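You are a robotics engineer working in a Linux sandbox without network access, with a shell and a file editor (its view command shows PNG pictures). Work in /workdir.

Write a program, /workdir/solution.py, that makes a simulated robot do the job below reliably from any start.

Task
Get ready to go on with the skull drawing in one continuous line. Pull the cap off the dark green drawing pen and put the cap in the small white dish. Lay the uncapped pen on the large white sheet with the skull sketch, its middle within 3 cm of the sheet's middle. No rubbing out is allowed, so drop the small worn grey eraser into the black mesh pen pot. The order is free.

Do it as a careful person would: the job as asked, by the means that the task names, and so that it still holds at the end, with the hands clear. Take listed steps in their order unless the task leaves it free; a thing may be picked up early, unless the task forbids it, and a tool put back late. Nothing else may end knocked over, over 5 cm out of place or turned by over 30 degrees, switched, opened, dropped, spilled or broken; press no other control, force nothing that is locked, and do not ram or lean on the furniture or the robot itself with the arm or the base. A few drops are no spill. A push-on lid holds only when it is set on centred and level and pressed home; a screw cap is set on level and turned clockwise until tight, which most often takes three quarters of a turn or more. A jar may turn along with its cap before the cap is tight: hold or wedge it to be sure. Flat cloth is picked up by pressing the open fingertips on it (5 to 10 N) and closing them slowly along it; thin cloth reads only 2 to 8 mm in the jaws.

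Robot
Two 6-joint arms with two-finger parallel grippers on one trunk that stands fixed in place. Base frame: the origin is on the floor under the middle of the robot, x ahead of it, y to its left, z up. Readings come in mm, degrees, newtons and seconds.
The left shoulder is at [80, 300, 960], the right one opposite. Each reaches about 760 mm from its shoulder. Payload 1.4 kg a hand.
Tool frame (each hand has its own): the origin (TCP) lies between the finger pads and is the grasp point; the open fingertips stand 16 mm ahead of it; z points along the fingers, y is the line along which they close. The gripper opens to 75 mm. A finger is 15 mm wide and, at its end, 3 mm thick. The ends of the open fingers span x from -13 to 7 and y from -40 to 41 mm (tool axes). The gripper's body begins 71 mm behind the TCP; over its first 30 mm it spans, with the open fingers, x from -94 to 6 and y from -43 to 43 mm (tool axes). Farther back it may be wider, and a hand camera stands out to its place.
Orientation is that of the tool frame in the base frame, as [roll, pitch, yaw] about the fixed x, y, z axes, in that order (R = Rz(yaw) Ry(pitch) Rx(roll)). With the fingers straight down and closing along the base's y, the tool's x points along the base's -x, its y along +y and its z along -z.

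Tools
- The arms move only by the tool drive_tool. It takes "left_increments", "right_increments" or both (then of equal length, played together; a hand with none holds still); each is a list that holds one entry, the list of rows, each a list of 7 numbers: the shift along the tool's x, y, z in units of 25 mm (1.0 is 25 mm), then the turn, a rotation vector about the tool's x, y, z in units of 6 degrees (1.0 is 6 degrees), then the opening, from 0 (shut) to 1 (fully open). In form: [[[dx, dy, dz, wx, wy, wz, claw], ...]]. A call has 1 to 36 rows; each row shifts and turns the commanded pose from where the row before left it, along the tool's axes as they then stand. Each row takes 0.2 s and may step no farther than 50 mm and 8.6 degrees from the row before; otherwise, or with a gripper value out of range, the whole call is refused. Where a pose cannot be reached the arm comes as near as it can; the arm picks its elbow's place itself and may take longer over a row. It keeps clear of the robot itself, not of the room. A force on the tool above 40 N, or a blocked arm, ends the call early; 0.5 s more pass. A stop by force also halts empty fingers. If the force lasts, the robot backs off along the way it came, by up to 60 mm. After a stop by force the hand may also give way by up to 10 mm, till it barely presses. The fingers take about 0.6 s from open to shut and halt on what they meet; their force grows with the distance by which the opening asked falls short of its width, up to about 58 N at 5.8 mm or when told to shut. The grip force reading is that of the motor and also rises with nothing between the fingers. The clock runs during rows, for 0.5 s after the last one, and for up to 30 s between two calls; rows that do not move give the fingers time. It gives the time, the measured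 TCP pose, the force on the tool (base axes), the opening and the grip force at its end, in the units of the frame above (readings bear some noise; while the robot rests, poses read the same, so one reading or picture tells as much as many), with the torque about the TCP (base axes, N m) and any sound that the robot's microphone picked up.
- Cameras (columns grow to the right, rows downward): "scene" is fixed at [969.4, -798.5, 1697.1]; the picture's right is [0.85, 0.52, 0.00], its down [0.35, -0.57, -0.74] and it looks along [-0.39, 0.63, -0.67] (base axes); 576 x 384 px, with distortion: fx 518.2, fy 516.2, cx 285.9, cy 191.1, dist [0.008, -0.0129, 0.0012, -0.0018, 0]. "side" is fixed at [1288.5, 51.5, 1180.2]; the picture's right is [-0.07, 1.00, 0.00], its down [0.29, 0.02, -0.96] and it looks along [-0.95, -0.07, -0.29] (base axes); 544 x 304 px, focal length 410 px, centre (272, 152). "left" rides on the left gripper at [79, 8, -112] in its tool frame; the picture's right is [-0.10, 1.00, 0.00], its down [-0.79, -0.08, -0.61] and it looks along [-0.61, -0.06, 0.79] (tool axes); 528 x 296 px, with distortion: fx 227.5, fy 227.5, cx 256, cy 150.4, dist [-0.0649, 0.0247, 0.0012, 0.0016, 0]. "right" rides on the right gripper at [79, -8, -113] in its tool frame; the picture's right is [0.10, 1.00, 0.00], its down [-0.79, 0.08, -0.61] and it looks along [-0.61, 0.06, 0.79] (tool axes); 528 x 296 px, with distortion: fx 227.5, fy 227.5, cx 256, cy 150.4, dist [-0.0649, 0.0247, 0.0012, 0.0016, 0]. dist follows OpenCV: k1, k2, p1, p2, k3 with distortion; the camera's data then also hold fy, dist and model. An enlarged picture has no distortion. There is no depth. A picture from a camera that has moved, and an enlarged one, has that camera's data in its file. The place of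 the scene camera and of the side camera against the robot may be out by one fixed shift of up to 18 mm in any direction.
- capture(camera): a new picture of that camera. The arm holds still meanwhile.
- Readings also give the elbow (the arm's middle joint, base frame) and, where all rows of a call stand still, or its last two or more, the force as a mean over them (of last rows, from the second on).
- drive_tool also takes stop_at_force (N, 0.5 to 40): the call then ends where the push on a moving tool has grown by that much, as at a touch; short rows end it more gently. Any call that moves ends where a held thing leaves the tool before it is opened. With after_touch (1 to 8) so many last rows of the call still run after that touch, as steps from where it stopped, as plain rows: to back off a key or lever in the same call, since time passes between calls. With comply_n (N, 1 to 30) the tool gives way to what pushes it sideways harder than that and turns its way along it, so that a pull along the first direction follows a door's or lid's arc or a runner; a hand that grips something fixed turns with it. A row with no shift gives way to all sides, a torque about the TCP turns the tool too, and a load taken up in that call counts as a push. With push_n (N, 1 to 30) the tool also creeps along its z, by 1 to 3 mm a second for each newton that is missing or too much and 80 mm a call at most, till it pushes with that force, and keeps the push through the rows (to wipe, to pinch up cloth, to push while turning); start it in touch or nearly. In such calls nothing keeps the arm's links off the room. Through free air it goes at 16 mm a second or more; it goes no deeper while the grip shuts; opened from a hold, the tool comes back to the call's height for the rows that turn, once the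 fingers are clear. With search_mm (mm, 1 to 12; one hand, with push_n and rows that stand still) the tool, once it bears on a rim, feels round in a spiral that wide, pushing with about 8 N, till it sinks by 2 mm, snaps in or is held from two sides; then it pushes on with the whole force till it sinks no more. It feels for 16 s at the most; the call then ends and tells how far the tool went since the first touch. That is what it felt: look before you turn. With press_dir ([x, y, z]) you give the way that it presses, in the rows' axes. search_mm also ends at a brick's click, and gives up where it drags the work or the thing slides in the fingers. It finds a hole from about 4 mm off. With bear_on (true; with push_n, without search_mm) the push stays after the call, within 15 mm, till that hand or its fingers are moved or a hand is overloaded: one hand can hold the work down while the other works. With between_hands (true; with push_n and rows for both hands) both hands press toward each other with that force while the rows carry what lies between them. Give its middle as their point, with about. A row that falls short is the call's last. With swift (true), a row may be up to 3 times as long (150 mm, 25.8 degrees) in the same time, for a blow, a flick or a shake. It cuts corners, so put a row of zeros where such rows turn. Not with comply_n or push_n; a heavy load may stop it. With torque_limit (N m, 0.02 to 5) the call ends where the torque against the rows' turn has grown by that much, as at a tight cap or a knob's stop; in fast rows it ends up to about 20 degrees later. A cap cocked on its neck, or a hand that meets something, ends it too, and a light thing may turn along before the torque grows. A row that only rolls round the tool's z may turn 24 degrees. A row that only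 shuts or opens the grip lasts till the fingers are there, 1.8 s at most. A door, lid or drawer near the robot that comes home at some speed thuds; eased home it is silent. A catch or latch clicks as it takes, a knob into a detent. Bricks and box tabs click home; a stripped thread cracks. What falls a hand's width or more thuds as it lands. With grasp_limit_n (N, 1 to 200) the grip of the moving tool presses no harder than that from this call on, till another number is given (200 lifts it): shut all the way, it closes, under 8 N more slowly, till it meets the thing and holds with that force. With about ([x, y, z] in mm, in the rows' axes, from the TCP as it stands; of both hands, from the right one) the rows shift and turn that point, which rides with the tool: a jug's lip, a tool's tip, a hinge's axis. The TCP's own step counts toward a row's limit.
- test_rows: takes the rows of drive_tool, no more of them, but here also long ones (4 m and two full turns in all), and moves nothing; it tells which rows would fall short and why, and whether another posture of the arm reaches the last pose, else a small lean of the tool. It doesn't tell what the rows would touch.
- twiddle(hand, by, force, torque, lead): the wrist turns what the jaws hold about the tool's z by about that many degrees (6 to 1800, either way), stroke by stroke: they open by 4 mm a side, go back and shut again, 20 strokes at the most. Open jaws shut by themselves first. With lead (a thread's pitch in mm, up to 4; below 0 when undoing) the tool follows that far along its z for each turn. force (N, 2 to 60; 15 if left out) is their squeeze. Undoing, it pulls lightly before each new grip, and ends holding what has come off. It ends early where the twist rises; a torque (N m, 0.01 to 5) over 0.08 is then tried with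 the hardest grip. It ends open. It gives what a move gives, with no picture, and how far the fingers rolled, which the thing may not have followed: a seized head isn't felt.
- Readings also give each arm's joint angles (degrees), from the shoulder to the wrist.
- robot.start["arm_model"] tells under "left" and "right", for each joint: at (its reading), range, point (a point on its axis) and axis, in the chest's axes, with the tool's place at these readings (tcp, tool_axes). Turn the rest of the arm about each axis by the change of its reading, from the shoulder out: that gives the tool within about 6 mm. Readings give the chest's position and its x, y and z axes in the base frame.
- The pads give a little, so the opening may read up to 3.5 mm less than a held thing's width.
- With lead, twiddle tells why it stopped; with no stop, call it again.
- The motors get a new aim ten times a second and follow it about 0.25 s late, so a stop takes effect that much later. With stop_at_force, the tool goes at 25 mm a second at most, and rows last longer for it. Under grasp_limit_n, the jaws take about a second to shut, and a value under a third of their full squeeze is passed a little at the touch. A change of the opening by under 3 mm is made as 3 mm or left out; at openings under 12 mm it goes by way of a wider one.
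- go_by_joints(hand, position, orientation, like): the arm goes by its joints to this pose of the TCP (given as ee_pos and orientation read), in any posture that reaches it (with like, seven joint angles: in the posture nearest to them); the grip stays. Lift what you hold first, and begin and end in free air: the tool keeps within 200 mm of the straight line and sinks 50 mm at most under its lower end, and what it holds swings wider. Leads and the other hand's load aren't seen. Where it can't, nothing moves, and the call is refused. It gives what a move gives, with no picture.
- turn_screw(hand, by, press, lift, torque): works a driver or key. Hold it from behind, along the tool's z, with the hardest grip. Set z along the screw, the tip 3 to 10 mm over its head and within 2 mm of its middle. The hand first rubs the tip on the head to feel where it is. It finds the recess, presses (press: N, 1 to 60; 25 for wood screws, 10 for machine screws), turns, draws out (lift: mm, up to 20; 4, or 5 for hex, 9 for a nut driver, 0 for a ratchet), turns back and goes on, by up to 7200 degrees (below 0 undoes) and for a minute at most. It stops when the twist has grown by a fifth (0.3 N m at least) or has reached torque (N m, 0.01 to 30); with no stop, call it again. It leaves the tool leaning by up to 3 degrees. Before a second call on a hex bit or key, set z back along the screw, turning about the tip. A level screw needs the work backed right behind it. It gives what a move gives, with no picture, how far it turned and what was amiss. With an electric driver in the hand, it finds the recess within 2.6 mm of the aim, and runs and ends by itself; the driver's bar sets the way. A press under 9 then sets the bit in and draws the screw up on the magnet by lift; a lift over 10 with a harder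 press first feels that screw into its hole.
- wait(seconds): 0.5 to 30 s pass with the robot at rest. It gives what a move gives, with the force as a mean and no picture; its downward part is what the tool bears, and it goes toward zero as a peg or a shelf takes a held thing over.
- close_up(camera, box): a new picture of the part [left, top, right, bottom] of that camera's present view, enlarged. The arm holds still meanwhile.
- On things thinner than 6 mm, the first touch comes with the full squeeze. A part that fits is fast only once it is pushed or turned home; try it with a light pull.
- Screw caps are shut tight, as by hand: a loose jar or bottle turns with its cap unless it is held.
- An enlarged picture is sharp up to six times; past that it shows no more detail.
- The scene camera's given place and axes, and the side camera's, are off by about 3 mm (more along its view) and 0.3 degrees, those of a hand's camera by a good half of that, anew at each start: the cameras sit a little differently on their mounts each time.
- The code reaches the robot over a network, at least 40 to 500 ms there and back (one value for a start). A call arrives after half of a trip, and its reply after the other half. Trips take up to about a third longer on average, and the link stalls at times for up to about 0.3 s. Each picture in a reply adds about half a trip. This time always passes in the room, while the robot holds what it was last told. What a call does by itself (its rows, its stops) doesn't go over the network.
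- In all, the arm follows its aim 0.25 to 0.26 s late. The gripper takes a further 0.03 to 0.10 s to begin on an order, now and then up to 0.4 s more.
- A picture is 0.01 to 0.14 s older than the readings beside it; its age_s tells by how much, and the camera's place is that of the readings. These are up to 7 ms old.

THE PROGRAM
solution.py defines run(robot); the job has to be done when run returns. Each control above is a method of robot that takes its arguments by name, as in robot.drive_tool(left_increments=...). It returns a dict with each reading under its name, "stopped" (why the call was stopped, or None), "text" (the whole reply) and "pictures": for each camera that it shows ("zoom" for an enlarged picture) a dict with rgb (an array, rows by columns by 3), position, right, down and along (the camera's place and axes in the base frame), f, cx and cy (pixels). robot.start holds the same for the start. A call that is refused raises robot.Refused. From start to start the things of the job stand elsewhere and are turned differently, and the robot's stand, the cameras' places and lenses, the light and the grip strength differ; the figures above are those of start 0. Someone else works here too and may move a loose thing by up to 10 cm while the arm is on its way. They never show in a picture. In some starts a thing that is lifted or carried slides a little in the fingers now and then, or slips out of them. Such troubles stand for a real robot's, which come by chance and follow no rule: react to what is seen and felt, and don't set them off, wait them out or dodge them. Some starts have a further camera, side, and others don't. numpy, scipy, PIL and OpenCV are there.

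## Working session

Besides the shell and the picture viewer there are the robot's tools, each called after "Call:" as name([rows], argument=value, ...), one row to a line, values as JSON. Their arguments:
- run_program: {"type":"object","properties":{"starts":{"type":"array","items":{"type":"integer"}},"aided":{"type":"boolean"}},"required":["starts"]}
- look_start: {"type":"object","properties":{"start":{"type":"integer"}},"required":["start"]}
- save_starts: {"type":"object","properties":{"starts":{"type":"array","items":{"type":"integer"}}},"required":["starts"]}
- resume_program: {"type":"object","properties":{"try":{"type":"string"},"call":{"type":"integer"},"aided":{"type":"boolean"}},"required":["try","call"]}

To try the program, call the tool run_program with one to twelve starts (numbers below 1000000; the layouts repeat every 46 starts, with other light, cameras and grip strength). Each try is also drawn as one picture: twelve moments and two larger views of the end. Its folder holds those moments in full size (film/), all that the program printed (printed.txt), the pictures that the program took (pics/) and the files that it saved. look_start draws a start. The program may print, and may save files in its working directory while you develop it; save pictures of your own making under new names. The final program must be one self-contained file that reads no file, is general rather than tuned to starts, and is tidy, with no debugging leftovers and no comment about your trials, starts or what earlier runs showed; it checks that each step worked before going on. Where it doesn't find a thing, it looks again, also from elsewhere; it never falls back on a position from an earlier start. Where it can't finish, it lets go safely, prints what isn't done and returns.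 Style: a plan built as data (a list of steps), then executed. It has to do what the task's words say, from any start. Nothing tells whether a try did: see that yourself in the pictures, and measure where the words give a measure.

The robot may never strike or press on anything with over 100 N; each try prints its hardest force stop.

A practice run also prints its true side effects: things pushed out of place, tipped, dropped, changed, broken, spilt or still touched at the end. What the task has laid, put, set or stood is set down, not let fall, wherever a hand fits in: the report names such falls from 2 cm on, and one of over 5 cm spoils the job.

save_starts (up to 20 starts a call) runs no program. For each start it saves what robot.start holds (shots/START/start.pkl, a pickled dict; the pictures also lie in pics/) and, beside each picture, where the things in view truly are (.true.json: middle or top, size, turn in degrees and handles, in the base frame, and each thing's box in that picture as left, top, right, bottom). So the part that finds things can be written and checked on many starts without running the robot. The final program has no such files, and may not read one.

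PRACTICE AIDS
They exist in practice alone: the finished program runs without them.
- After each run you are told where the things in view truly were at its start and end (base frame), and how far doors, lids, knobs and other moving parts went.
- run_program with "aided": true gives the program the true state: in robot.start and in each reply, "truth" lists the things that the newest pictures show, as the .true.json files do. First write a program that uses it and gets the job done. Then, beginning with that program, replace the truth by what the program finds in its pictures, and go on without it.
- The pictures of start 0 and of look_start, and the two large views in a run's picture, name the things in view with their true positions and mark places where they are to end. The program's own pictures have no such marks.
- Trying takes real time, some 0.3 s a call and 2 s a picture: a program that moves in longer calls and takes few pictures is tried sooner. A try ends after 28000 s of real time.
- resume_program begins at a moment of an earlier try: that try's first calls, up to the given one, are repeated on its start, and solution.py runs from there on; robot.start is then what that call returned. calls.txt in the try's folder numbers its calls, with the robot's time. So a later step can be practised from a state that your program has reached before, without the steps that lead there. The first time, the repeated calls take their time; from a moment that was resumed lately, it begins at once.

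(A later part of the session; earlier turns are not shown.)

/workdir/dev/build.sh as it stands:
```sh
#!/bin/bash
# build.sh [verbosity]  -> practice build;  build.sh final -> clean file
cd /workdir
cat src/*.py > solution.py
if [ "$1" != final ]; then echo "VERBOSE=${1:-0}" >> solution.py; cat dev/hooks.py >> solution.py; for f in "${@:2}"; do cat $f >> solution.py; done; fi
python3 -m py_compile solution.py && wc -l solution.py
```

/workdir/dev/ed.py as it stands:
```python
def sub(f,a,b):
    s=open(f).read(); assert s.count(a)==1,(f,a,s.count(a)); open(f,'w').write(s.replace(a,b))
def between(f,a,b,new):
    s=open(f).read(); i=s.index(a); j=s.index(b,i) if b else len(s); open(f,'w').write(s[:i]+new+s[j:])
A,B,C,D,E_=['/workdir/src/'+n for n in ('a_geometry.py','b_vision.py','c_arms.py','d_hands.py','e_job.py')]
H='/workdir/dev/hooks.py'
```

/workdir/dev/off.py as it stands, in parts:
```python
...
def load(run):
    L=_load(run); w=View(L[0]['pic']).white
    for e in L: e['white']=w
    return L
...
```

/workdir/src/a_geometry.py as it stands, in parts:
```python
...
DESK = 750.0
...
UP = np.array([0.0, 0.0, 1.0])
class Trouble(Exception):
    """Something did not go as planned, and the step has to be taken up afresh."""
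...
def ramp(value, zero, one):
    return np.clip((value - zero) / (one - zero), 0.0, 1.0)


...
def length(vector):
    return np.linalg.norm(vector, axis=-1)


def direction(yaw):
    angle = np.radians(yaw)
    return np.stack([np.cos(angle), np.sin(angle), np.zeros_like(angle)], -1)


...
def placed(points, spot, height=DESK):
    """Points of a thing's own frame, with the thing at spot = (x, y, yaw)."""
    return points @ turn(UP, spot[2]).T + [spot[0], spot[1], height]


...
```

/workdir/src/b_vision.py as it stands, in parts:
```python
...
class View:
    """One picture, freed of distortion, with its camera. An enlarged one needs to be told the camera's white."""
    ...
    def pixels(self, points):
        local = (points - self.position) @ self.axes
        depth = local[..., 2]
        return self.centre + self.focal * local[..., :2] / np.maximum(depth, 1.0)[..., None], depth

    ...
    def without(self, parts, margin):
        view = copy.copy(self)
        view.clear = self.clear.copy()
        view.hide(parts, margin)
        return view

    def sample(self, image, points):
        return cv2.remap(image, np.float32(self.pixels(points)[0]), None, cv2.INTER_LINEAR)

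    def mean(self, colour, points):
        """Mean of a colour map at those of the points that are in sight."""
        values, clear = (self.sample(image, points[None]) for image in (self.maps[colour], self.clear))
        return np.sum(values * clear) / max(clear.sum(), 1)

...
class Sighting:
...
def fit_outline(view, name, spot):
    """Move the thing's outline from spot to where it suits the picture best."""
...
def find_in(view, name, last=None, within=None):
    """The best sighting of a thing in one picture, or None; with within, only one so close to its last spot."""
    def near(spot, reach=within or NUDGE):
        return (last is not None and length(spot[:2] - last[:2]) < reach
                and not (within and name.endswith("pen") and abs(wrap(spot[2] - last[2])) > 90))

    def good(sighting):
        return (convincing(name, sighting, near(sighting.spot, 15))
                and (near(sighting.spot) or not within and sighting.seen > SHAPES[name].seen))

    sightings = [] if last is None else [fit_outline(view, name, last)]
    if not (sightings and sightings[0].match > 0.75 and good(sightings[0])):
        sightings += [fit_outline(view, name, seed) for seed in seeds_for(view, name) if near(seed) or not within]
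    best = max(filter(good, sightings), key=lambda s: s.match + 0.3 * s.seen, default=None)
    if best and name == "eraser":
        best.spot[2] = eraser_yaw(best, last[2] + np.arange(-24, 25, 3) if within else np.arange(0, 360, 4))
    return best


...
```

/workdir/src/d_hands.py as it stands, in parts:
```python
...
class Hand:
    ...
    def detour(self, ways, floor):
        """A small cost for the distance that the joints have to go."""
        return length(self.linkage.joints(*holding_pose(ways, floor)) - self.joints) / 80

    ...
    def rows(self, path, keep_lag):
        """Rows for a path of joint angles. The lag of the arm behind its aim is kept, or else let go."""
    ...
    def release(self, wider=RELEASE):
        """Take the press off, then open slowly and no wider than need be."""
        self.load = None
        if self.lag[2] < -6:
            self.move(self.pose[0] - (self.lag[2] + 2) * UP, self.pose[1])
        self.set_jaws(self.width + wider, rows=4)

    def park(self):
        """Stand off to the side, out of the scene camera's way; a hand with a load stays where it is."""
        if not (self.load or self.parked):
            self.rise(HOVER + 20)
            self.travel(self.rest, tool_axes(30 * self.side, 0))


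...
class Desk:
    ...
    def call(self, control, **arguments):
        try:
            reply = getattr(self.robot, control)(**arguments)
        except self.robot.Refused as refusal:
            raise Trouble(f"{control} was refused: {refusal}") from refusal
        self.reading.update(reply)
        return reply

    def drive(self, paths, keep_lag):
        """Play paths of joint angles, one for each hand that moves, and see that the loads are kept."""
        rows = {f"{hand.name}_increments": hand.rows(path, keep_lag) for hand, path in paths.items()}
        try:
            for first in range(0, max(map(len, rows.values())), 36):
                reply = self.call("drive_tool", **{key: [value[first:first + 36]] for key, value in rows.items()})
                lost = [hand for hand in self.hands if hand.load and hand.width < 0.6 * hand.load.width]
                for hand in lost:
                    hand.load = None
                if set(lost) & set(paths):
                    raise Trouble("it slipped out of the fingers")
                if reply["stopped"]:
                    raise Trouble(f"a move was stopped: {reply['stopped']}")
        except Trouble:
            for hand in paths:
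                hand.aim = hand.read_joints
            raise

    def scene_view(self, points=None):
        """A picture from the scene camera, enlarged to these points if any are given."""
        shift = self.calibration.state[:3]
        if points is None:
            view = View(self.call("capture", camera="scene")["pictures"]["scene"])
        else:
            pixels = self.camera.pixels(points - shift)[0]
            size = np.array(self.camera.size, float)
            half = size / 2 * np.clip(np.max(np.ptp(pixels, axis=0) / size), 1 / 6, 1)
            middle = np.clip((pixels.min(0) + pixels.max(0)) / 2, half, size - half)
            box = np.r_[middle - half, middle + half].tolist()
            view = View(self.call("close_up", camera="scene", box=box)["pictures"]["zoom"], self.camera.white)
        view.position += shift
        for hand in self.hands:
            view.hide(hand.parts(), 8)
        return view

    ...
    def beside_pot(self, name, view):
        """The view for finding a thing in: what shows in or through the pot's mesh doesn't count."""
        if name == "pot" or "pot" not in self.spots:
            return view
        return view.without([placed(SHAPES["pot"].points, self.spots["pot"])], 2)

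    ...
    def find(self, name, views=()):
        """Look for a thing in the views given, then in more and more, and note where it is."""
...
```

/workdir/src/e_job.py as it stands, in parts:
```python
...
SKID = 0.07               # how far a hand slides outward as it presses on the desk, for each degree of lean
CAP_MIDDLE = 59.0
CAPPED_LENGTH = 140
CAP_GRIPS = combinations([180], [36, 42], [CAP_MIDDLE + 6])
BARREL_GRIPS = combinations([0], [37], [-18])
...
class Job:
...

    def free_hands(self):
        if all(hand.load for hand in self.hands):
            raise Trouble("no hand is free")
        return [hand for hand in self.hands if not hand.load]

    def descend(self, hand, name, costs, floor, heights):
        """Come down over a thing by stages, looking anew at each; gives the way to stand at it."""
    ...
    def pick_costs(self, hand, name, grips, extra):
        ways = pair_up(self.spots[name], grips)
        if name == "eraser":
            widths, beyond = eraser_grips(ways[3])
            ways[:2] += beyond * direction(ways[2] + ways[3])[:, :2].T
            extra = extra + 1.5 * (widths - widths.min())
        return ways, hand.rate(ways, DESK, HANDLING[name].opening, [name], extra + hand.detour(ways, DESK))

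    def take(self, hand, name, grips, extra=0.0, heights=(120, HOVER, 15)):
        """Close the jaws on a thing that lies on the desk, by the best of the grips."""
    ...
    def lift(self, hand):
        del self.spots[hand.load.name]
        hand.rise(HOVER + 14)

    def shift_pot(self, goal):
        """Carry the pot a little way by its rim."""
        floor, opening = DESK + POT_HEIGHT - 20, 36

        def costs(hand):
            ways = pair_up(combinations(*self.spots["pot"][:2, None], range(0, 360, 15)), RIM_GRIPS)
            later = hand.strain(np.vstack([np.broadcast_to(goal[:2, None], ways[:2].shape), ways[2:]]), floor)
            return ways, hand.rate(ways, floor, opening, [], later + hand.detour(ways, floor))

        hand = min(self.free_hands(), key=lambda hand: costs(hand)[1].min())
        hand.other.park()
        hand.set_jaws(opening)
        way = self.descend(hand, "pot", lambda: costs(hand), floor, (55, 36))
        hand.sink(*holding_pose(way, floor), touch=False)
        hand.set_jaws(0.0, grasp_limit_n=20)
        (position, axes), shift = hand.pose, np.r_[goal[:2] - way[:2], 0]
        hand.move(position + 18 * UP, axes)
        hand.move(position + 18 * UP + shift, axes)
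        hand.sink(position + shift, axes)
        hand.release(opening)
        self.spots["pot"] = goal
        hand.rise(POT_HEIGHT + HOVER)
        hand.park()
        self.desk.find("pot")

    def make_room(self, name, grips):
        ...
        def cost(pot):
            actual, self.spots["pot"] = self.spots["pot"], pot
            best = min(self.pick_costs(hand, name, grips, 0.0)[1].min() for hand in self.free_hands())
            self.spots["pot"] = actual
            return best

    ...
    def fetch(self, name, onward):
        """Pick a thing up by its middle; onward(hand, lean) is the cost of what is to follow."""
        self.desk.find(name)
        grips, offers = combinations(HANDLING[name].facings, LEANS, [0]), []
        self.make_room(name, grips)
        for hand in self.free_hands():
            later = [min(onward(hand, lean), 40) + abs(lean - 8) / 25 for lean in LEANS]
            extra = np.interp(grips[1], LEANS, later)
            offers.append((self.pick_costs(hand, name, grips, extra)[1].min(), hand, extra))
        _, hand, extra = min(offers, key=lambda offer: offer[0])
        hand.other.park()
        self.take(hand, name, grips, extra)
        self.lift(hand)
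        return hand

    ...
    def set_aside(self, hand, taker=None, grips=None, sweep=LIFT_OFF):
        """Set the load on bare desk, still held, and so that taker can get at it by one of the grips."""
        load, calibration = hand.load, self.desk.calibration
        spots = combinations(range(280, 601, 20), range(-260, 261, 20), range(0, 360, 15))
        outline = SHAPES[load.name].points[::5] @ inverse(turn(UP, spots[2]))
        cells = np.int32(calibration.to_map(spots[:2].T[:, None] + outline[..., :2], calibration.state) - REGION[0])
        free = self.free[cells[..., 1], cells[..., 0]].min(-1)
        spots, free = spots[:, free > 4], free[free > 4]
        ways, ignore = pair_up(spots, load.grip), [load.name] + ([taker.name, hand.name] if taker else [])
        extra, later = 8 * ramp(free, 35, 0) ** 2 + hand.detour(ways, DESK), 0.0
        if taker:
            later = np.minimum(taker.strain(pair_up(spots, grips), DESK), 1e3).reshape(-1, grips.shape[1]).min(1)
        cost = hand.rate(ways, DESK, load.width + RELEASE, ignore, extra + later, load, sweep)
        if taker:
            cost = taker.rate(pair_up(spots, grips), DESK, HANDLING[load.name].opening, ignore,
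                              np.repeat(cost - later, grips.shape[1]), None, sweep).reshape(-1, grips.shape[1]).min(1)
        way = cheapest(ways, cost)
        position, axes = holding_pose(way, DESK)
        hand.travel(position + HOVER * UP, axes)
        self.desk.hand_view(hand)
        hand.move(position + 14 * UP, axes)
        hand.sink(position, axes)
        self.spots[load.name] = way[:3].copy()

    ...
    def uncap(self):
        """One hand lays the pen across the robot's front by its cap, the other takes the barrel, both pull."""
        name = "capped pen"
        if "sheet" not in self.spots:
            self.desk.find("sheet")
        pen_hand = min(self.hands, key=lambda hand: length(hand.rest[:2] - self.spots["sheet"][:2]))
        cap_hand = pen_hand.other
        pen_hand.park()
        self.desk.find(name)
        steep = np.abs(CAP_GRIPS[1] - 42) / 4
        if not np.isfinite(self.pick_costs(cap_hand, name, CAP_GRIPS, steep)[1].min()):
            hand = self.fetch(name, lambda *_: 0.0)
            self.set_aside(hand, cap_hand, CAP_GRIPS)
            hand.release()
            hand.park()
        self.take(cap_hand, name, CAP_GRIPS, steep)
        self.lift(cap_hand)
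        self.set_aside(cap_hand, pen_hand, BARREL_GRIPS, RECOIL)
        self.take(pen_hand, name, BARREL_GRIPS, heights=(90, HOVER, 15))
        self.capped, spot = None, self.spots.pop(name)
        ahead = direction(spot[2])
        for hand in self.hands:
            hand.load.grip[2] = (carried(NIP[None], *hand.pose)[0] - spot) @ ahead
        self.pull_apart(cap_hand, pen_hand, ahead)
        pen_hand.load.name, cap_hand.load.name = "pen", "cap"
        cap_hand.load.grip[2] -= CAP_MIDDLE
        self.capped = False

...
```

Call:
resume_program(try="029_start26", call=93, aided=true)

```text
start 26: the program ran to its end; ended at 98 s after 4 calls; force stops 0; side effects: pen is still touched; pen/cap is still touched; picture: runs/032_start26/film.png
truly, at the start (base frame, mm): drawing pen middle [411.0, 83.0, 756.0], turned 133.0 degrees; mixing dish middle [279.0, 273.0, 765.0], turned -37.0 degrees; drawing sheet middle [639.0, 280.0, 750.0], its own corners [[390.0, 321.0, 750.0], [679.0, 29.0, 758.0], [890.0, 239.0, 754.0], [593.0, 536.0, 754.0]], 100% lying open; worn eraser middle [509.0, -22.0, 754.0], turned -87.0 degrees; pen pot middle [602.0, -47.0, 799.0], turned -141.0 degrees; pen cap middle [367.0, 44.0, 756.0], turned 133.0 degrees; blank sheet middle [441.0, 598.0, 750.0], its own corners [[262.0, 570.0, 750.0], [407.0, 419.0, 753.0], [620.0, 626.0, 757.0], [475.0, 777.0, 750.0]], 100% lying open; brown wrapping paper middle [297.0, 585.0, 752.0], its own corners [[133.0, 578.0, 750.0], [330.0, 459.0, 752.0], [475.0, 586.0, 753.0], [217.0, 760.0, 756.0]], 100% lying open; buff packing paper middle [318.0, 613.0, 752.0], its own corners [[117.0, 646.0, 756.0], [341.0, 428.0, 760.0], [509.0, 586.0, 761.0], [286.0, 815.0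, 756.0]], 100% lying open; white pastel pencil middle [640.0, 618.0, 754.0], turned -52.0 degrees
truly, at the end (base frame, mm): drawing pen middle [380.0, 149.0, 808.0], turned -180.0 degrees; mixing dish middle [279.0, 273.0, 765.0], turned -37.0 degrees; drawing sheet middle [639.0, 280.0, 750.0], its own corners [[390.0, 321.0, 750.0], [679.0, 29.0, 758.0], [890.0, 239.0, 754.0], [593.0, 536.0, 754.0]], 100% lying open; worn eraser middle [625.0, -41.0, 764.0], turned -144.0 degrees; pen pot middle [602.0, -47.0, 799.0], turned -141.0 degrees; pen cap middle [378.0, 90.0, 808.0], turned -179.0 degrees; graphite pencil middle [805.0, 66.0, 754.0], turned 43.0 degrees; brown wrapping paper middle [297.0, 585.0, 752.0], its own corners [[133.0, 578.0, 750.0], [330.0, 459.0, 752.0], [475.0, 586.0, 753.0], [217.0, 760.0, 756.0]], 100% lying open; blank sheet middle [441.0, 598.0, 750.0], its own corners [[262.0, 570.0, 750.0], [407.0, 419.0, 753.0], [620.0, 626.0, 757.0], [475.0, 777.0, 750.0]], 100% lying open
97.0 None 
left [383.0, 169.5, 811.8] [-178.7, 38.4, 88.7] [-0.4, -7.0, -2.3] 10.5 41.7
right [378.4, 82.6, 828.0] [-176.0, 48.1, -85.1] [-1.5, 4.9, -1.6] 14.0 45.0
drawing pen [380.0, 149.0, 808.0] None
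pen cap [379.0, 90.0, 808.0] None
```

Call:
resume_program(try="029_start26", call=94, aided=true)

```text
start 26: the program ran to its end; ended at 99 s after 4 calls; force stops 0; side effects: pen is still touched; pen/cap is still touched; picture: runs/033_start26/film.png
truly, at the start (base frame, mm): drawing pen middle [411.0, 83.0, 756.0], turned 133.0 degrees; mixing dish middle [279.0, 273.0, 765.0], turned -37.0 degrees; drawing sheet middle [639.0, 280.0, 750.0], its own corners [[390.0, 321.0, 750.0], [679.0, 29.0, 758.0], [890.0, 239.0, 754.0], [593.0, 536.0, 754.0]], 100% lying open; worn eraser middle [509.0, -22.0, 754.0], turned -87.0 degrees; pen pot middle [602.0, -47.0, 799.0], turned -141.0 degrees; pen cap middle [367.0, 44.0, 756.0], turned 133.0 degrees; blank sheet middle [441.0, 598.0, 750.0], its own corners [[262.0, 570.0, 750.0], [407.0, 419.0, 753.0], [620.0, 626.0, 757.0], [475.0, 777.0, 750.0]], 100% lying open; brown wrapping paper middle [297.0, 585.0, 752.0], its own corners [[133.0, 578.0, 750.0], [330.0, 459.0, 752.0], [475.0, 586.0, 753.0], [217.0, 760.0, 756.0]], 100% lying open; buff packing paper middle [318.0, 613.0, 752.0], its own corners [[117.0, 646.0, 756.0], [341.0, 428.0, 760.0], [509.0, 586.0, 761.0], [286.0, 815.0, 756.0]], 100% lying open; white pastel pencil middle [640.0, 618.0, 754.0], turned -52.0 degrees
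truly, at the end (base frame, mm): drawing pen middle [380.0, 151.0, 817.0], turned -179.0 degrees; mixing dish middle [279.0, 273.0, 765.0], turned -37.0 degrees; drawing sheet middle [639.0, 280.0, 750.0], its own corners [[390.0, 321.0, 750.0], [679.0, 29.0, 758.0], [890.0, 239.0, 754.0], [593.0, 536.0, 754.0]], 100% lying open; worn eraser middle [625.0, -41.0, 764.0], turned -144.0 degrees; pen pot middle [602.0, -47.0, 799.0], turned -141.0 degrees; pen cap middle [379.0, 92.0, 816.0], turned -179.0 degrees; graphite pencil middle [805.0, 66.0, 754.0], turned 43.0 degrees; brown wrapping paper middle [297.0, 585.0, 752.0], its own corners [[133.0, 578.0, 750.0], [330.0, 459.0, 752.0], [475.0, 586.0, 753.0], [217.0, 760.0, 756.0]], 100% lying open; blank sheet middle [441.0, 598.0, 750.0], its own corners [[262.0, 570.0, 750.0], [407.0, 419.0, 753.0], [620.0, 626.0, 757.0], [475.0, 777.0, 750.0]], 100% lying open
98.4 None 
left [383.1, 172.5, 820.7] [-177.7, 38.9, 90.0] [4.4, -8.1, -3.1] 10.5 43.0
right [379.6, 83.5, 835.7] [-174.8, 48.6, -83.4] [-1.1, 8.1, -0.5] 14.0 45.0
drawing pen [380.0, 151.0, 817.0] None
pen cap [379.0, 92.0, 816.0] None
```

```bash
cd /workdir; sed -n 88,98p runs/029_start26/calls.txt; ls runs/033_start26 runs/032_start26
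```

```text
88 90.5 s drive_tool
89 91.3 s drive_tool
90 92.9 s drive_tool
91 94.6 s drive_tool
92 95.8 s drive_tool
93 97.0 s drive_tool
94 99.0 s drive_tool
95 101.4 s drive_tool
96 105.9 s drive_tool
97 107.0 s drive_tool
98 107.1 s capture
runs/032_start26:
calls.txt
film
film.png
pics
printed.txt
probe.png
solution.py

runs/033_start26:
calls.txt
film
film.png
pics
printed.txt
probe.png
solution.py
```

Call:
resume_program(try="029_start29", call=54, aided=true)

```text
start 29: the program ran to its end; ended at 58 s after 4 calls; force stops 0; side effects: pen/cap is still touched; picture: runs/034_start29/film.png
truly, at the start (base frame, mm): drawing pen middle [411.0, 12.0, 756.0], turned 133.0 degrees; mixing dish middle [281.0, 140.0, 765.0], turned -21.0 degrees; drawing sheet middle [639.0, 209.0, 750.0], its own corners [[390.0, 250.0, 750.0], [679.0, -42.0, 758.0], [890.0, 169.0, 754.0], [593.0, 465.0, 754.0]], 100% lying open; worn eraser middle [534.0, -192.0, 754.0], turned 87.0 degrees; pen pot middle [694.0, -210.0, 799.0], turned -49.0 degrees; blank sheet middle [441.0, 527.0, 750.0], its own corners [[262.0, 500.0, 750.0], [407.0, 349.0, 753.0], [620.0, 555.0, 757.0], [475.0, 706.0, 750.0]], 100% lying open; brown wrapping paper middle [297.0, 514.0, 752.0], its own corners [[133.0, 507.0, 750.0], [330.0, 389.0, 752.0], [475.0, 516.0, 753.0], [217.0, 689.0, 756.0]], 100% lying open; buff packing paper middle [318.0, 542.0, 752.0], its own corners [[117.0, 575.0, 756.0], [341.0, 357.0, 760.0], [509.0, 515.0, 761.0], [286.0, 745.0, 756.0]], 100% lying open; pen cap middle [367.0, -27.0, 756.0], turned 133.0 degrees; white pastel pencil middle [640.0, 547.0, 754.0], turned -52.0 degrees; model skull middle [782.0, 496.0, 826.0], turned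 -5.0 degrees
truly, at the end (base frame, mm): drawing pen middle [414.0, 11.0, 756.0], turned 133.0 degrees; mixing dish middle [281.0, 140.0, 765.0], turned -21.0 degrees; drawing sheet middle [639.0, 209.0, 750.0], its own corners [[390.0, 250.0, 750.0], [679.0, -42.0, 758.0], [890.0, 169.0, 754.0], [593.0, 465.0, 754.0]], 100% lying open; worn eraser middle [705.0, -208.0, 758.0], turned 84.0 degrees; pen pot middle [694.0, -210.0, 799.0], turned -49.0 degrees; pen cap middle [370.0, -29.0, 756.0], turned 133.0 degrees; brown wrapping paper middle [297.0, 514.0, 752.0], its own corners [[133.0, 507.0, 750.0], [330.0, 389.0, 752.0], [475.0, 516.0, 753.0], [217.0, 689.0, 756.0]], 100% lying open; buff packing paper middle [318.0, 542.0, 752.0], its own corners [[117.0, 575.0, 756.0], [341.0, 357.0, 760.0], [509.0, 515.0, 761.0], [286.0, 745.0, 756.0]], 100% lying open; blank sheet middle [441.0, 527.0, 750.0], its own corners [[262.0, 500.0, 750.0], [407.0, 349.0, 753.0], [620.0, 555.0, 757.0], [475.0, 706.0, 750.0]], 100% lying open; white pastel pencil middle [640.0, 547.0, 754.0], turned -52.0 degrees; turntable plate middle [594.0, 764.0, 788.0], turned to -0.0 degrees (shut 0.0, open 360.0); graphite pencil middle [805.0, -5.0, 754.0], turned 43.0 degrees
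truly, parts that move: turntable plate turns from 0 (shut) to 360 (open) degrees: -0 at the start, -0 to -0 on the way, -0 at the end
57.9 None 
left [300.1, 482.5, 946.5] [179.7, -0.3, -149.9] [2.2, 1.2, -0.5] 75.0 0.1
right [358.3, -30.8, 771.0] [176.7, 45.0, -140.9] [-2.6, -1.4, 5.8] 15.4 49.4
drawing pen [414.0, 11.0, 756.0] None
pen cap [370.0, -29.0, 756.0] None
```

Call:
resume_program(try="029_start29", call=73, aided=true)

```text
start 29: the program ran to its end; ended at 83 s after 4 calls; force stops 0; side effects: pen on the floor; pen/cap on the floor; pen was dropped, not set down; picture: runs/035_start29/film.png
truly, at the start (base frame, mm): drawing pen middle [411.0, 12.0, 756.0], turned 133.0 degrees; mixing dish middle [281.0, 140.0, 765.0], turned -21.0 degrees; drawing sheet middle [639.0, 209.0, 750.0], its own corners [[390.0, 250.0, 750.0], [679.0, -42.0, 758.0], [890.0, 169.0, 754.0], [593.0, 465.0, 754.0]], 100% lying open; worn eraser middle [534.0, -192.0, 754.0], turned 87.0 degrees; pen pot middle [694.0, -210.0, 799.0], turned -49.0 degrees; blank sheet middle [441.0, 527.0, 750.0], its own corners [[262.0, 500.0, 750.0], [407.0, 349.0, 753.0], [620.0, 555.0, 757.0], [475.0, 706.0, 750.0]], 100% lying open; brown wrapping paper middle [297.0, 514.0, 752.0], its own corners [[133.0, 507.0, 750.0], [330.0, 389.0, 752.0], [475.0, 516.0, 753.0], [217.0, 689.0, 756.0]], 100% lying open; buff packing paper middle [318.0, 542.0, 752.0], its own corners [[117.0, 575.0, 756.0], [341.0, 357.0, 760.0], [509.0, 515.0, 761.0], [286.0, 745.0, 756.0]], 100% lying open; pen cap middle [367.0, -27.0, 756.0], turned 133.0 degrees; white pastel pencil middle [640.0, 547.0, 754.0], turned -52.0 degrees; model skull middle [782.0, 496.0, 826.0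], turned -5.0 degrees
truly, at the end (base frame, mm): drawing pen middle [355.0, -532.0, 6.0], turned -125.0 degrees; mixing dish middle [281.0, 140.0, 765.0], turned -21.0 degrees; drawing sheet middle [639.0, 209.0, 750.0], its own corners [[390.0, 250.0, 750.0], [679.0, -42.0, 758.0], [890.0, 169.0, 754.0], [593.0, 465.0, 754.0]], 100% lying open; worn eraser middle [705.0, -208.0, 758.0], turned 84.0 degrees; pen pot middle [694.0, -210.0, 799.0], turned -49.0 degrees; brown wrapping paper middle [297.0, 514.0, 752.0], its own corners [[133.0, 507.0, 750.0], [330.0, 389.0, 752.0], [475.0, 516.0, 753.0], [217.0, 689.0, 756.0]], 100% lying open; buff packing paper middle [318.0, 542.0, 752.0], its own corners [[117.0, 575.0, 756.0], [341.0, 357.0, 760.0], [509.0, 515.0, 761.0], [286.0, 745.0, 756.0]], 100% lying open; blank sheet middle [441.0, 527.0, 750.0], its own corners [[262.0, 500.0, 750.0], [407.0, 349.0, 753.0], [620.0, 555.0, 757.0], [475.0, 706.0, 750.0]], 100% lying open; white pastel pencil middle [640.0, 547.0, 754.0], turned -52.0 degrees; graphite pencil middle [805.0, -5.0, 754.0], turned 43.0 degrees; turntable plate middle [594.0, 764.0, 788.0], turned to -0.0 degrees (shut 0.0, open 360.0)
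truly, parts that move: turntable plate turns from 0 (shut) to 360 (open) degrees: -0 at the start, -0 to -0 on the way, -0 at the end
82.6 None 
left [299.9, 482.3, 946.8] [179.7, -0.3, -149.9] [1.8, 0.9, -0.6] 75.0 0.1
right [373.9, -57.4, 771.0] [177.4, 45.5, -133.4] [-1.9, -1.1, 3.7] 0.0 43.6
drawing pen [355.0, -532.0, 6.0] None
```

```bash
cd /workdir; for r in $(ls runs | cut -c1-3 | sort -u | sed -n 10,31p); do n=$(ls -d runs/${r}_* | wc -l); s=$(grep -l "slipped" runs/${r}_*/printed.txt 2>/dev/null | wc -l); echo -n "$r: $s/$n; "; done; echo; grep -h "!! call" runs/02[0-7]*/printed.txt runs/030*/printed.txt | sed -e 's/call [0-9]* //; s/[0-9]\+ mm/N mm/' | cut -c1-100 | sort | uniq -c | sort -rn; ls runs/029_start29/pics | grep png | tr '\n' ' '; ls runs/029_start29/film
```

```text
011: 2/8; 012: 1/8; 013: 0/8; 014: 0/12; 015: 6/6; 021: 1/6; 022: 0/4; 023: 0/4; 024: 3/12; 025: 1/12; 026: 0/1; 027: 1/8; 028: 8/8; 029: 0/12; 030: 0/5; 031: 0/1; 032: 0/1; 033: 0/1; 034: 0/1; 035: 0/1; 
      9 !! take the jaws read N mm, which is not the eraser
      5 !! take the hand can't get there
      5 !! take the eraser is no longer where it was
      4 !! fetch the hand can't get there
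      3 !! pull_apart it slipped out of the fingers
      2 !! set_aside it slipped out of the fingers
      2 !! pull the cap off the pen it slipped out of the fingers
      2 !! park the right hand has no clear route
      1 !! take the capped pen doesn't stay put
      1 !! take a move was stopped: stopped in row 5 (left hand): the arm was blocked (hand on something out
      1 !! deliver the left hand finds no surface where it should touch one
000_left.png 000_right.png 000_scene.png 000_side.png 003_scene.png 004_zoom.png 005_zoom.png 006_zoom.png 007_zoom.png 008_zoom.png 009_zoom.png 010_zoom.png 011_zoom.png 012_scene.png 013_zoom.png 016_right.png 018_scene.png 020_right.png 022_right.png 032_right.png 033_scene.png 035_right.png 036_scene.png 039_scene.png 044_scene.png 045_zoom.png 046_scene.png 047_zoom.png 051_right.png 052_scene.png 054_right.png 056_right.png 065_scene.png 066_zoom.png 070_right.png 071_scene.png 073_right.png 075_right.png 088_scene.png 089_zoom.png 092_right.png 093_scene.png 095_right.png 097_right.png 106_right.png 113_left.png 114_scene.png 116_left.png 118_left.png 136_scene.png 141_scene.png 146_scene.png 147_zoom.png 149_right.png 150_scene.png 152_right.png 153_scene.png 156_scene.png 162_scene.png 163_zoom.png 164_scene.png 165_zoom.png 166_scene.png 167_zoom.png 168_scene.png 169_zoom.png 00_0s.png
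01_14s.png
02_33s.png
03_43s.png
04_61s.png
05_78s.png
06_90s.png
07_119s.png
08_141s.png
09_161s.png
10_174s.png
11_176s.png
```

```bash
cd /workdir; ls dev; python3 - <<'E'
import glob,re,numpy as np
big=[]
for f in sorted(glob.glob('runs/0*/trace.txt')):
    if int(f[5:8])<21: continue
    cur=None
    for l in open(f):
        if re.match(r'(take|deliver|set_aside|pull_apart|let_go|park|fetch|shift_pot)',l): cur=l.split()[0]
        m=re.search(r" n(\d+) .* lag \[([^\]]*)\]",l)
        if m and cur!='pull_apart' and m[1]!='36':
            v=np.linalg.norm([float(x) for x in m[2].split()])
            big.append((v,f[5:-10],cur,l.split()[0], 'stopped' in l))
big.sort(reverse=True)
print(len(big)); 
for b in big[:32]: print('%.0f'%b[0],*b[1:],end=' | ')
E
```

```text
build.sh
crowd.py
ed.py
ev.py
fault.py
final_v1.py
geo.py
grasp.py
hooks.py
kin.py
l.py
lib0.py
m.py
mont.py
off.py
p1.py
probe.py
reg.py
score.py
show.py
t1.py
t10.py
t11.py
t12.py
t13.py
t14.py
t15.py
t2.py
t3.py
t4.py
t5.py
t6.py
t7.py
t8.py
t9.py
tr.sh
3861
278 030_start25 take 156 True | 244 030_start25 take 155 False | 224 030_start25 take 154 False | 196 030_start25 take 151 False | 174 030_start25 take 145 False | 171 030_start25 take 148 False | 125 030_start25 take 142 False | 42 021_start65 deliver 94 False | 41 030_start25 deliver 169 False | 36 021_start65 deliver 93 False | 33 030_start25 deliver 168 False | 33 024_start65 deliver 92 False | 32 025_start111 deliver 101 False | 30 021_start65 deliver 92 False | 28 030_start25 deliver 167 False | 27 024_start65 deliver 91 False | 26 025_start111 deliver 100 False | 26 025_start105 deliver 98 False | 25 028_start147 deliver 120 False | 24 021_start65 deliver 91 False | 23 030_start22 deliver 117 False | 23 024_start65 deliver 90 False | 22 021_start101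 deliver 147 False | 22 028_start59 deliver 120 False | 21 025_start107 deliver 88 False | 21 025_start195 deliver 91 False | 21 025_start111 deliver 99 False | 21 027_start195 deliver 90 False | 21 030_start25 deliver 166 False | 20 025_start105 deliver 97 False | 20 030_start25 park 158 False | 20 028_start145 take 143 False | 
```

```bash
cd /workdir; cat > dev/flip.py <<'E'
import sys, glob, pickle, numpy as np, cv2
exec(''.join(open(f).read() for f in sorted(glob.glob('/workdir/src/*.py'))))
np.set_printoptions(suppress=True, precision=2, linewidth=200)
def view_of(e, white=None):
    p = dict(e['pic']); p['rgb'] = cv2.imdecode(p['rgb'], 1)
    return View(p, white)
def rev(s): return np.r_[s[:2] + 15.5 * direction(s[2])[:2], s[2] + 180]
if __name__ == '__main__':
  for d in sorted(glob.glob('/workdir/runs/02[4-7]*/log.pkl') + glob.glob('/workdir/runs/030*/log.pkl')):
    L = pickle.load(open(d, 'rb'))
    white = view_of(L[0]).white
    out = []
    for i, e in enumerate(L):
        if e['zoom'] and 'capped pen' in e['spots'] and 'eraser' not in e['spots'] and e['n'] < 75:
            v = view_of(e, white); v.position += e['state'][:3]
            if 'pot' in e['spots']: v = v.without([placed(SHAPES['pot'].points, e['spots']['pot'])], 2)
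            s = e['spots']['capped pen']
            if length(v.pixels(np.r_[s[:2], DESK])[0] - np.array(v.size) / 2) > 60: continue
            a, b = fit_outline(v, 'capped pen', s), fit_outline(v, 'capped pen', rev(s))
            out.append('%d: %.2f/%.2f vs %.2f/%.2f' % (i, a.match, a.seen, b.match, b.seen))
    print(d.split('/')[3], *out, end=' | ')
E
python3 dev/flip.py
```

```text
024_start102 23: 0.71/1.00 vs 0.60/1.00 | 024_start108 | 024_start64 27: 0.73/1.00 vs 0.63/1.00 | 024_start65 23: 0.90/1.00 vs 0.76/1.00 | 024_start92 24: 0.91/1.00 vs 0.79/1.00 | 024_start93 23: 0.90/1.00 vs 0.78/1.00 | 024_start94 23: 0.88/1.00 vs 0.77/1.00 | 024_start95 23: 0.87/1.00 vs 0.73/1.00 | 024_start96 23: 0.92/1.00 vs 0.79/1.00 | 024_start97 29: 0.85/1.00 vs 0.75/1.00 | 024_start98 27: 0.92/1.00 vs 0.79/1.00 | 024_start99 23: 0.71/1.00 vs 0.60/1.00 | 025_start105 27: 0.89/1.00 vs 0.79/1.00 | 025_start107 23: 0.75/1.00 vs 0.64/0.99 | 025_start110 23: 0.87/1.00 vs 0.77/1.00 | 025_start111 29: 0.73/1.00 vs 0.62/1.00 | 025_start138 24: 0.72/1.00 vs 0.60/1.00 | 025_start141 23: 0.74/1.00 vs 0.63/1.00 | 025_start143 23: 0.82/1.00 vs 0.70/1.00 41: 0.81/1.00 vs 0.70/1.00 | 025_start149 24: 0.85/1.00 vs 0.75/1.00 | 025_start154 | 025_start195 23: 0.90/1.00 vs 0.76/1.00 | 025_start200 23: 0.70/1.00 vs 0.58/1.00 | 025_start246 | 027_start139 23: 0.90/1.00 vs 0.76/1.00 | 027_start142 30: 0.89/1.00 vs 0.75/1.00 | 027_start143 23: 0.82/1.00 vs 0.70/1.00 | 027_start154 23: 0.88/1.00 vs 0.73/1.00 | 027_start195 23: 0.90/1.00 vs 0.77/1.00 | 027_start246 23: 0.89/0.99 vs 0.78/1.00 | 027_start292 24: 0.89/1.00 vs 0.78/1.00 | 027_start338 23: 0.83/1.00 vs 0.72/1.00 | 030_start22 23: 0.79/1.00 vs 0.70/1.00 | 030_start23 23: 0.73/1.00 vs 0.64/1.00 | 030_start25 30: 0.82/0.66 vs 0.88/0.68 32: 0.82/0.67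 vs 0.88/0.69 | 030_start26 36: 0.78/1.00 vs 0.68/1.00 | 030_start29 23: 0.83/1.00 vs 0.74/1.00 | 
```

```bash
cd /workdir; cp -r src dev/src_v1; python3 - <<'E'
import sys; sys.path.insert(0,'dev')
from ed import *
sub(B,'''    if not (sightings and sightings[0].match > 0.75 and good(sightings[0])):
''','''    either_way = name == "capped pen" and not within
    if either_way or not (sightings and sightings[0].match > 0.75 and good(sightings[0])):
''')
sub(D,'''        """Play paths of joint angles, one for each hand that moves, and see that the loads are kept."""
''','''        """Play paths of joint angles, one for each hand that moves; see that the arms follow and keep their loads."""
        leeway = {hand: keep_lag * length(hand.lag) + 45 for hand in paths}
''')
sub(D,'''                hand.aim = hand.read_joints
            raise
''','''                hand.aim = hand.read_joints
            raise
        held_back = {f"{hand.name}_increments": [hand.rows(np.tile(hand.joints, (24, 1)), False)]
                     for hand in paths if length(hand.lag) > leeway[hand]}
        if held_back:
            self.call("drive_tool", **held_back)
            raise Trouble("an arm stays far short of its aim")
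''')
sub(E_,'''    def free_hands(self):
        if all(hand.load for hand in self.hands):
            raise Trouble("no hand is free")
        return [hand for hand in self.hands if not hand.load]

''','')
sub(E_,'hand = min(self.free_hands(), key','hand = min(self.hands, key')
sub(E_,'[1].min() for hand in self.free_hands())','[1].min() for hand in self.hands)')
sub(E_,'        for hand in self.free_hands():\n','        for hand in self.hands:\n')
sub(E_,'''        self.desk.find(name)
        grips, offers =''','''        if any(hand.load for hand in self.hands):
            raise Trouble("a hand with a load is in the way")
        self.desk.find(name)
        grips, offers =''')
sub(E_,'''        spots, free = spots[:, free > 4], free[free > 4]
''','''        view = self.desk.beside_pot(load.name, self.desk.camera)
        hidden = 1 - view.sample(view.clear, outline + (spots.T * [1, 1, 0] + DESK * UP)[:, None]).mean(-1)
        spots, free, hidden = spots[:, free > 4], free[free > 4], hidden[free > 4]
''')
sub(E_,'extra, later = 8 * ramp(free, 35, 0) ** 2 + hand.detour(ways, DESK), 0.0','extra, later = 8 * ramp(free, 35, 0) ** 2 + 4 * hidden + hand.detour(ways, DESK), 0.0')
between(E_,'''        self.desk.find(name)
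        steep =''','''        self.set_aside(cap_hand, pen_hand''','''        steep = np.abs(CAP_GRIPS[1] - 42) / 4
        for needed in (0.85, 0.0, 0.0):
            ends_shown = self.desk.find(name).seen > needed
            if ends_shown and np.isfinite(self.pick_costs(cap_hand, name, CAP_GRIPS, steep)[1].min()):
                break
            hand = self.fetch(name, lambda *_: 0.0)
            self.set_aside(hand, cap_hand, CAP_GRIPS)
            hand.release()
            hand.park()
        self.take(cap_hand, name, CAP_GRIPS, steep)
        self.lift(cap_hand)
        if cap_hand.load.width < CAP_WIDTH:
            raise Trouble("the jaws hold the barrel, not the cap")
''')
sub(E_,'CAP_MIDDLE = 59.0\n','CAP_MIDDLE = 59.0\nCAP_WIDTH = 11.2          # the jaws read more than this on the cap, and less on the barrel\n')
E
dev/build.sh 0; awk 'length>120' src/*.py; sed -n 1,200p dev/crowd.py
```

```text
1617 solution.py

# ============ practice: pretend that the pot is in the way, to try shifting it
_mr = Job.make_room; CROWD = []
def make_room(self, name, grips):
    if not CROWD:
        CROWD.append(1)
        rng = np.random.default_rng(int(abs(self.desk.camera.position[0]) * 10))
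        self.pot_home = self.spots['pot'].copy(); goal = self.pot_home + POT_SHIFT * direction(rng.uniform(100, 260))
        say('!! shifting by', goal - self.pot_home, level=0)
        self.shift_pot(goal)
    return _mr(self, name, grips)
Job.make_room = make_room
PLAN[2:5] = []
```

Call:
run_program(starts=[25,71,117,163], aided=true)

```text
start 25: the program ran to its end; ended at 352 s after 243 calls; force stops 0; side effects: none; picture: runs/036_start25/film.png
truly, at the start (base frame, mm): drawing pen middle [376.0, 48.0, 756.0], turned 133.0 degrees; mixing dish middle [332.0, 153.0, 765.0], turned -165.0 degrees; drawing sheet middle [603.0, 245.0, 750.0], its own corners [[354.0, 285.0, 750.0], [643.0, -7.0, 758.0], [854.0, 204.0, 754.0], [557.0, 501.0, 754.0]], 100% lying open; worn eraser middle [525.0, -115.0, 754.0], turned -28.0 degrees; pen pot middle [496.0, 33.0, 799.0], turned 109.0 degrees; blank sheet middle [406.0, 563.0, 750.0], its own corners [[226.0, 535.0, 750.0], [372.0, 384.0, 753.0], [585.0, 591.0, 757.0], [440.0, 741.0, 750.0]], 100% lying open; brown wrapping paper middle [262.0, 550.0, 752.0], its own corners [[98.0, 543.0, 750.0], [294.0, 424.0, 752.0], [439.0, 551.0, 753.0], [181.0, 724.0, 756.0]], 100% lying open; pen cap middle [332.0, 9.0, 756.0], turned 133.0 degrees; buff packing paper middle [283.0, 578.0, 752.0], its own corners [[81.0, 611.0, 756.0], [306.0, 392.0, 760.0], [474.0, 550.0, 761.0], [251.0, 780.0, 756.0]], 100% lying open; white pastel pencil middle [605.0, 582.0, 754.0], turned -52.0 degrees; ink bottle cap middle [809.0, 341.0, 803.0], turned -25.0 degrees; ink bottle middle [809.0, 341.0, 778.0], turned -25.0 degrees; model skull middle [747.0, 531.0, 826.0], turned -5.0 degrees
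truly, at the end (base frame, mm): drawing pen middle [604.0, 245.0, 756.0], turned 69.0 degrees; mixing dish middle [332.0, 153.0, 765.0], turned -165.0 degrees; drawing sheet middle [603.0, 245.0, 750.0], its own corners [[354.0, 285.0, 750.0], [643.0, -7.0, 758.0], [854.0, 204.0, 754.0], [557.0, 501.0, 754.0]], 100% lying open; worn eraser middle [492.0, 35.0, 758.0], turned -16.0 degrees; pen pot middle [496.0, 33.0, 799.0], turned 109.0 degrees; brown wrapping paper middle [262.0, 550.0, 752.0], its own corners [[98.0, 543.0, 750.0], [294.0, 424.0, 752.0], [439.0, 551.0, 753.0], [181.0, 724.0, 756.0]], 100% lying open; buff packing paper middle [283.0, 578.0, 752.0], its own corners [[81.0, 611.0, 756.0], [306.0, 392.0, 760.0], [474.0, 550.0, 761.0], [251.0, 780.0, 756.0]], 100% lying open; blank sheet middle [406.0, 563.0, 750.0], its own corners [[226.0, 535.0, 750.0], [372.0, 384.0, 753.0], [585.0, 591.0, 757.0], [440.0, 741.0, 750.0]], 100% lying open; pen cap middle [332.0, 152.0, 763.0], turned 30.0 degrees; white pastel pencil middle [605.0, 582.0, 754.0], turned -52.0 degrees; turntable plate middle [559.0, 799.0, 788.0], turned to -0.0 degrees (shut 0.0, open 360.0)
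truly, parts that move: turntable plate turns from 0 (shut) to 360 (open) degrees: -0 at the start, -0 to -0 on the way, -0 at the end
!! call 89 pull the cap off the pen it slipped out of the fingers
!! call 121 take the capped pen is no longer where it was
The job is done.
calls 243 pics 115 cpu 41

start 71: the program ran to its end; ended at 203 s after 161 calls; force stops 0; side effects: none; picture: runs/036_start71/film.png
truly, at the start (base frame, mm): drawing pen middle [376.0, 48.0, 756.0], turned 133.0 degrees; mixing dish middle [332.0, 153.0, 765.0], turned -165.0 degrees; drawing sheet middle [603.0, 245.0, 750.0], its own corners [[354.0, 285.0, 750.0], [643.0, -7.0, 758.0], [854.0, 204.0, 754.0], [557.0, 501.0, 754.0]], 100% lying open; worn eraser middle [525.0, -115.0, 754.0], turned -28.0 degrees; pen pot middle [496.0, 33.0, 799.0], turned 109.0 degrees; blank sheet middle [406.0, 563.0, 750.0], its own corners [[226.0, 535.0, 750.0], [372.0, 384.0, 753.0], [585.0, 591.0, 757.0], [440.0, 741.0, 750.0]], 100% lying open; brown wrapping paper middle [262.0, 550.0, 752.0], its own corners [[98.0, 543.0, 750.0], [294.0, 424.0, 752.0], [439.0, 551.0, 753.0], [181.0, 724.0, 756.0]], 100% lying open; pen cap middle [332.0, 9.0, 756.0], turned 133.0 degrees; buff packing paper middle [283.0, 578.0, 752.0], its own corners [[81.0, 611.0, 756.0], [306.0, 392.0, 760.0], [474.0, 550.0, 761.0], [251.0, 780.0, 756.0]], 100% lying open; white pastel pencil middle [605.0, 582.0, 754.0], turned -52.0 degrees; ink bottle cap middle [809.0, 341.0, 803.0], turned -25.0 degrees; ink bottle middle [809.0, 341.0, 778.0], turned -25.0 degrees; model skull middle [747.0, 531.0, 826.0], turned -5.0 degrees
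truly, at the end (base frame, mm): drawing pen middle [603.0, 245.0, 756.0], turned -112.0 degrees; mixing dish middle [332.0, 153.0, 765.0], turned -165.0 degrees; drawing sheet middle [603.0, 246.0, 750.0], its own corners [[354.0, 283.0, 750.0], [645.0, -5.0, 758.0], [854.0, 207.0, 754.0], [554.0, 501.0, 754.0]], 100% lying open; worn eraser middle [495.0, 34.0, 758.0], turned -18.0 degrees; pen pot middle [496.0, 33.0, 799.0], turned 109.0 degrees; brown wrapping paper middle [262.0, 550.0, 752.0], its own corners [[98.0, 543.0, 750.0], [294.0, 424.0, 752.0], [439.0, 551.0, 753.0], [181.0, 724.0, 756.0]], 100% lying open; buff packing paper middle [283.0, 578.0, 752.0], its own corners [[81.0, 611.0, 756.0], [306.0, 392.0, 760.0], [474.0, 550.0, 761.0], [251.0, 780.0, 756.0]], 100% lying open; blank sheet middle [406.0, 563.0, 750.0], its own corners [[226.0, 535.0, 750.0], [372.0, 384.0, 753.0], [585.0, 591.0, 757.0], [440.0, 741.0, 750.0]], 100% lying open; pen cap middle [336.0, 152.0, 763.0], turned -153.0 degrees
truly, parts that move: turntable plate turns from 0 (shut) to 360 (open) degrees: -0 at the start, -0 to -0 on the way, -0 at the end
!! call 81 take the hand can't get there
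The job is done.
calls 161 pics 68 cpu 25

start 117: the program ran to its end; ended at 181 s after 144 calls; force stops 0; side effects: none; picture: runs/036_start117/film.png
truly, at the start (base frame, mm): drawing pen middle [376.0, 48.0, 756.0], turned 133.0 degrees; mixing dish middle [332.0, 153.0, 765.0], turned -165.0 degrees; drawing sheet middle [603.0, 245.0, 750.0], its own corners [[354.0, 285.0, 750.0], [643.0, -7.0, 758.0], [854.0, 204.0, 754.0], [557.0, 501.0, 754.0]], 100% lying open; worn eraser middle [525.0, -115.0, 754.0], turned -28.0 degrees; pen pot middle [496.0, 33.0, 799.0], turned 109.0 degrees; blank sheet middle [406.0, 563.0, 750.0], its own corners [[226.0, 535.0, 750.0], [372.0, 384.0, 753.0], [585.0, 591.0, 757.0], [440.0, 741.0, 750.0]], 100% lying open; brown wrapping paper middle [262.0, 550.0, 752.0], its own corners [[98.0, 543.0, 750.0], [294.0, 424.0, 752.0], [439.0, 551.0, 753.0], [181.0, 724.0, 756.0]], 100% lying open; pen cap middle [332.0, 9.0, 756.0], turned 133.0 degrees; buff packing paper middle [283.0, 578.0, 752.0], its own corners [[81.0, 611.0, 756.0], [306.0, 392.0, 760.0], [474.0, 550.0, 761.0], [251.0, 780.0, 756.0]], 100% lying open; white pastel pencil middle [605.0, 582.0, 754.0], turned -52.0 degrees; ink bottle cap middle [809.0, 341.0, 803.0], turned -25.0 degrees; ink bottle middle [809.0, 341.0, 778.0], turned -25.0 degrees; model skull middle [747.0, 531.0, 826.0], turned -5.0 degrees
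truly, at the end (base frame, mm): drawing pen middle [605.0, 249.0, 756.0], turned -109.0 degrees; mixing dish middle [332.0, 153.0, 765.0], turned -165.0 degrees; drawing sheet middle [602.0, 250.0, 750.0], its own corners [[354.0, 291.0, 750.0], [641.0, -2.0, 758.0], [853.0, 208.0, 754.0], [557.0, 506.0, 754.0]], 100% lying open; worn eraser middle [498.0, 36.0, 758.0], turned -6.0 degrees; pen pot middle [496.0, 33.0, 799.0], turned 109.0 degrees; brown wrapping paper middle [262.0, 550.0, 752.0], its own corners [[98.0, 543.0, 750.0], [294.0, 424.0, 752.0], [439.0, 551.0, 753.0], [181.0, 724.0, 756.0]], 100% lying open; buff packing paper middle [283.0, 578.0, 752.0], its own corners [[81.0, 611.0, 756.0], [306.0, 392.0, 760.0], [474.0, 550.0, 761.0], [251.0, 780.0, 756.0]], 100% lying open; blank sheet middle [406.0, 563.0, 750.0], its own corners [[226.0, 535.0, 750.0], [372.0, 384.0, 753.0], [585.0, 591.0, 757.0], [440.0, 741.0, 750.0]], 100% lying open; pen cap middle [338.0, 150.0, 763.0], turned -151.0 degrees
truly, parts that move: turntable plate turns from 0 (shut) to 360 (open) degrees: -0 at the start, -0 to -0 on the way, -0 at the end
The job is done.
calls 144 pics 60 cpu 22

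start 163: the program ran to its end; ended at 137 s after 119 calls; force stops 0; side effects: none; picture: runs/036_start163/film.png
truly, at the start (base frame, mm): drawing pen middle [376.0, 48.0, 756.0], turned 133.0 degrees; mixing dish middle [332.0, 153.0, 765.0], turned -165.0 degrees; drawing sheet middle [603.0, 245.0, 750.0], its own corners [[354.0, 285.0, 750.0], [643.0, -7.0, 758.0], [854.0, 204.0, 754.0], [557.0, 501.0, 754.0]], 100% lying open; worn eraser middle [525.0, -115.0, 754.0], turned -28.0 degrees; pen pot middle [496.0, 33.0, 799.0], turned 109.0 degrees; blank sheet middle [406.0, 563.0, 750.0], its own corners [[226.0, 535.0, 750.0], [372.0, 384.0, 753.0], [585.0, 591.0, 757.0], [440.0, 741.0, 750.0]], 100% lying open; brown wrapping paper middle [262.0, 550.0, 752.0], its own corners [[98.0, 543.0, 750.0], [294.0, 424.0, 752.0], [439.0, 551.0, 753.0], [181.0, 724.0, 756.0]], 100% lying open; pen cap middle [332.0, 9.0, 756.0], turned 133.0 degrees; buff packing paper middle [283.0, 578.0, 752.0], its own corners [[81.0, 611.0, 756.0], [306.0, 392.0, 760.0], [474.0, 550.0, 761.0], [251.0, 780.0, 756.0]], 100% lying open; white pastel pencil middle [605.0, 582.0, 754.0], turned -52.0 degrees; ink bottle cap middle [809.0, 341.0, 803.0], turned -25.0 degrees; model skull middle [747.0, 531.0, 826.0], turned -5.0 degrees; ink bottle middle [809.0, 341.0, 778.0], turned -25.0 degrees
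truly, at the end (base frame, mm): drawing pen middle [598.0, 245.0, 756.0], turned -109.0 degrees; mixing dish middle [332.0, 154.0, 765.0], turned -165.0 degrees; drawing sheet middle [608.0, 249.0, 750.0], its own corners [[359.0, 292.0, 750.0], [645.0, -3.0, 758.0], [858.0, 206.0, 754.0], [564.0, 506.0, 754.0]], 100% lying open; worn eraser middle [497.0, 63.0, 767.0], turned -6.0 degrees; pen pot middle [496.0, 33.0, 799.0], turned 109.0 degrees; brown wrapping paper middle [262.0, 550.0, 752.0], its own corners [[98.0, 543.0, 750.0], [294.0, 424.0, 752.0], [439.0, 551.0, 753.0], [181.0, 724.0, 756.0]], 100% lying open; buff packing paper middle [283.0, 578.0, 752.0], its own corners [[81.0, 611.0, 756.0], [306.0, 392.0, 760.0], [474.0, 550.0, 761.0], [251.0, 780.0, 756.0]], 100% lying open; blank sheet middle [406.0, 563.0, 750.0], its own corners [[226.0, 535.0, 750.0], [372.0, 384.0, 753.0], [585.0, 591.0, 757.0], [440.0, 741.0, 750.0]], 100% lying open; white pastel pencil middle [605.0, 582.0, 754.0], turned -52.0 degrees; pen cap middle [329.0, 155.0, 763.0], turned -159.0 degrees; turntable plate middle [559.0, 799.0, 788.0], turned to -0.0 degrees (shut 0.0, open 360.0)
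truly, parts that move: turntable plate turns from 0 (shut) to 360 (open) degrees: -0 at the start, -0 to -0 on the way, -0 at the end
The job is done.
calls 119 pics 52 cpu 18
```

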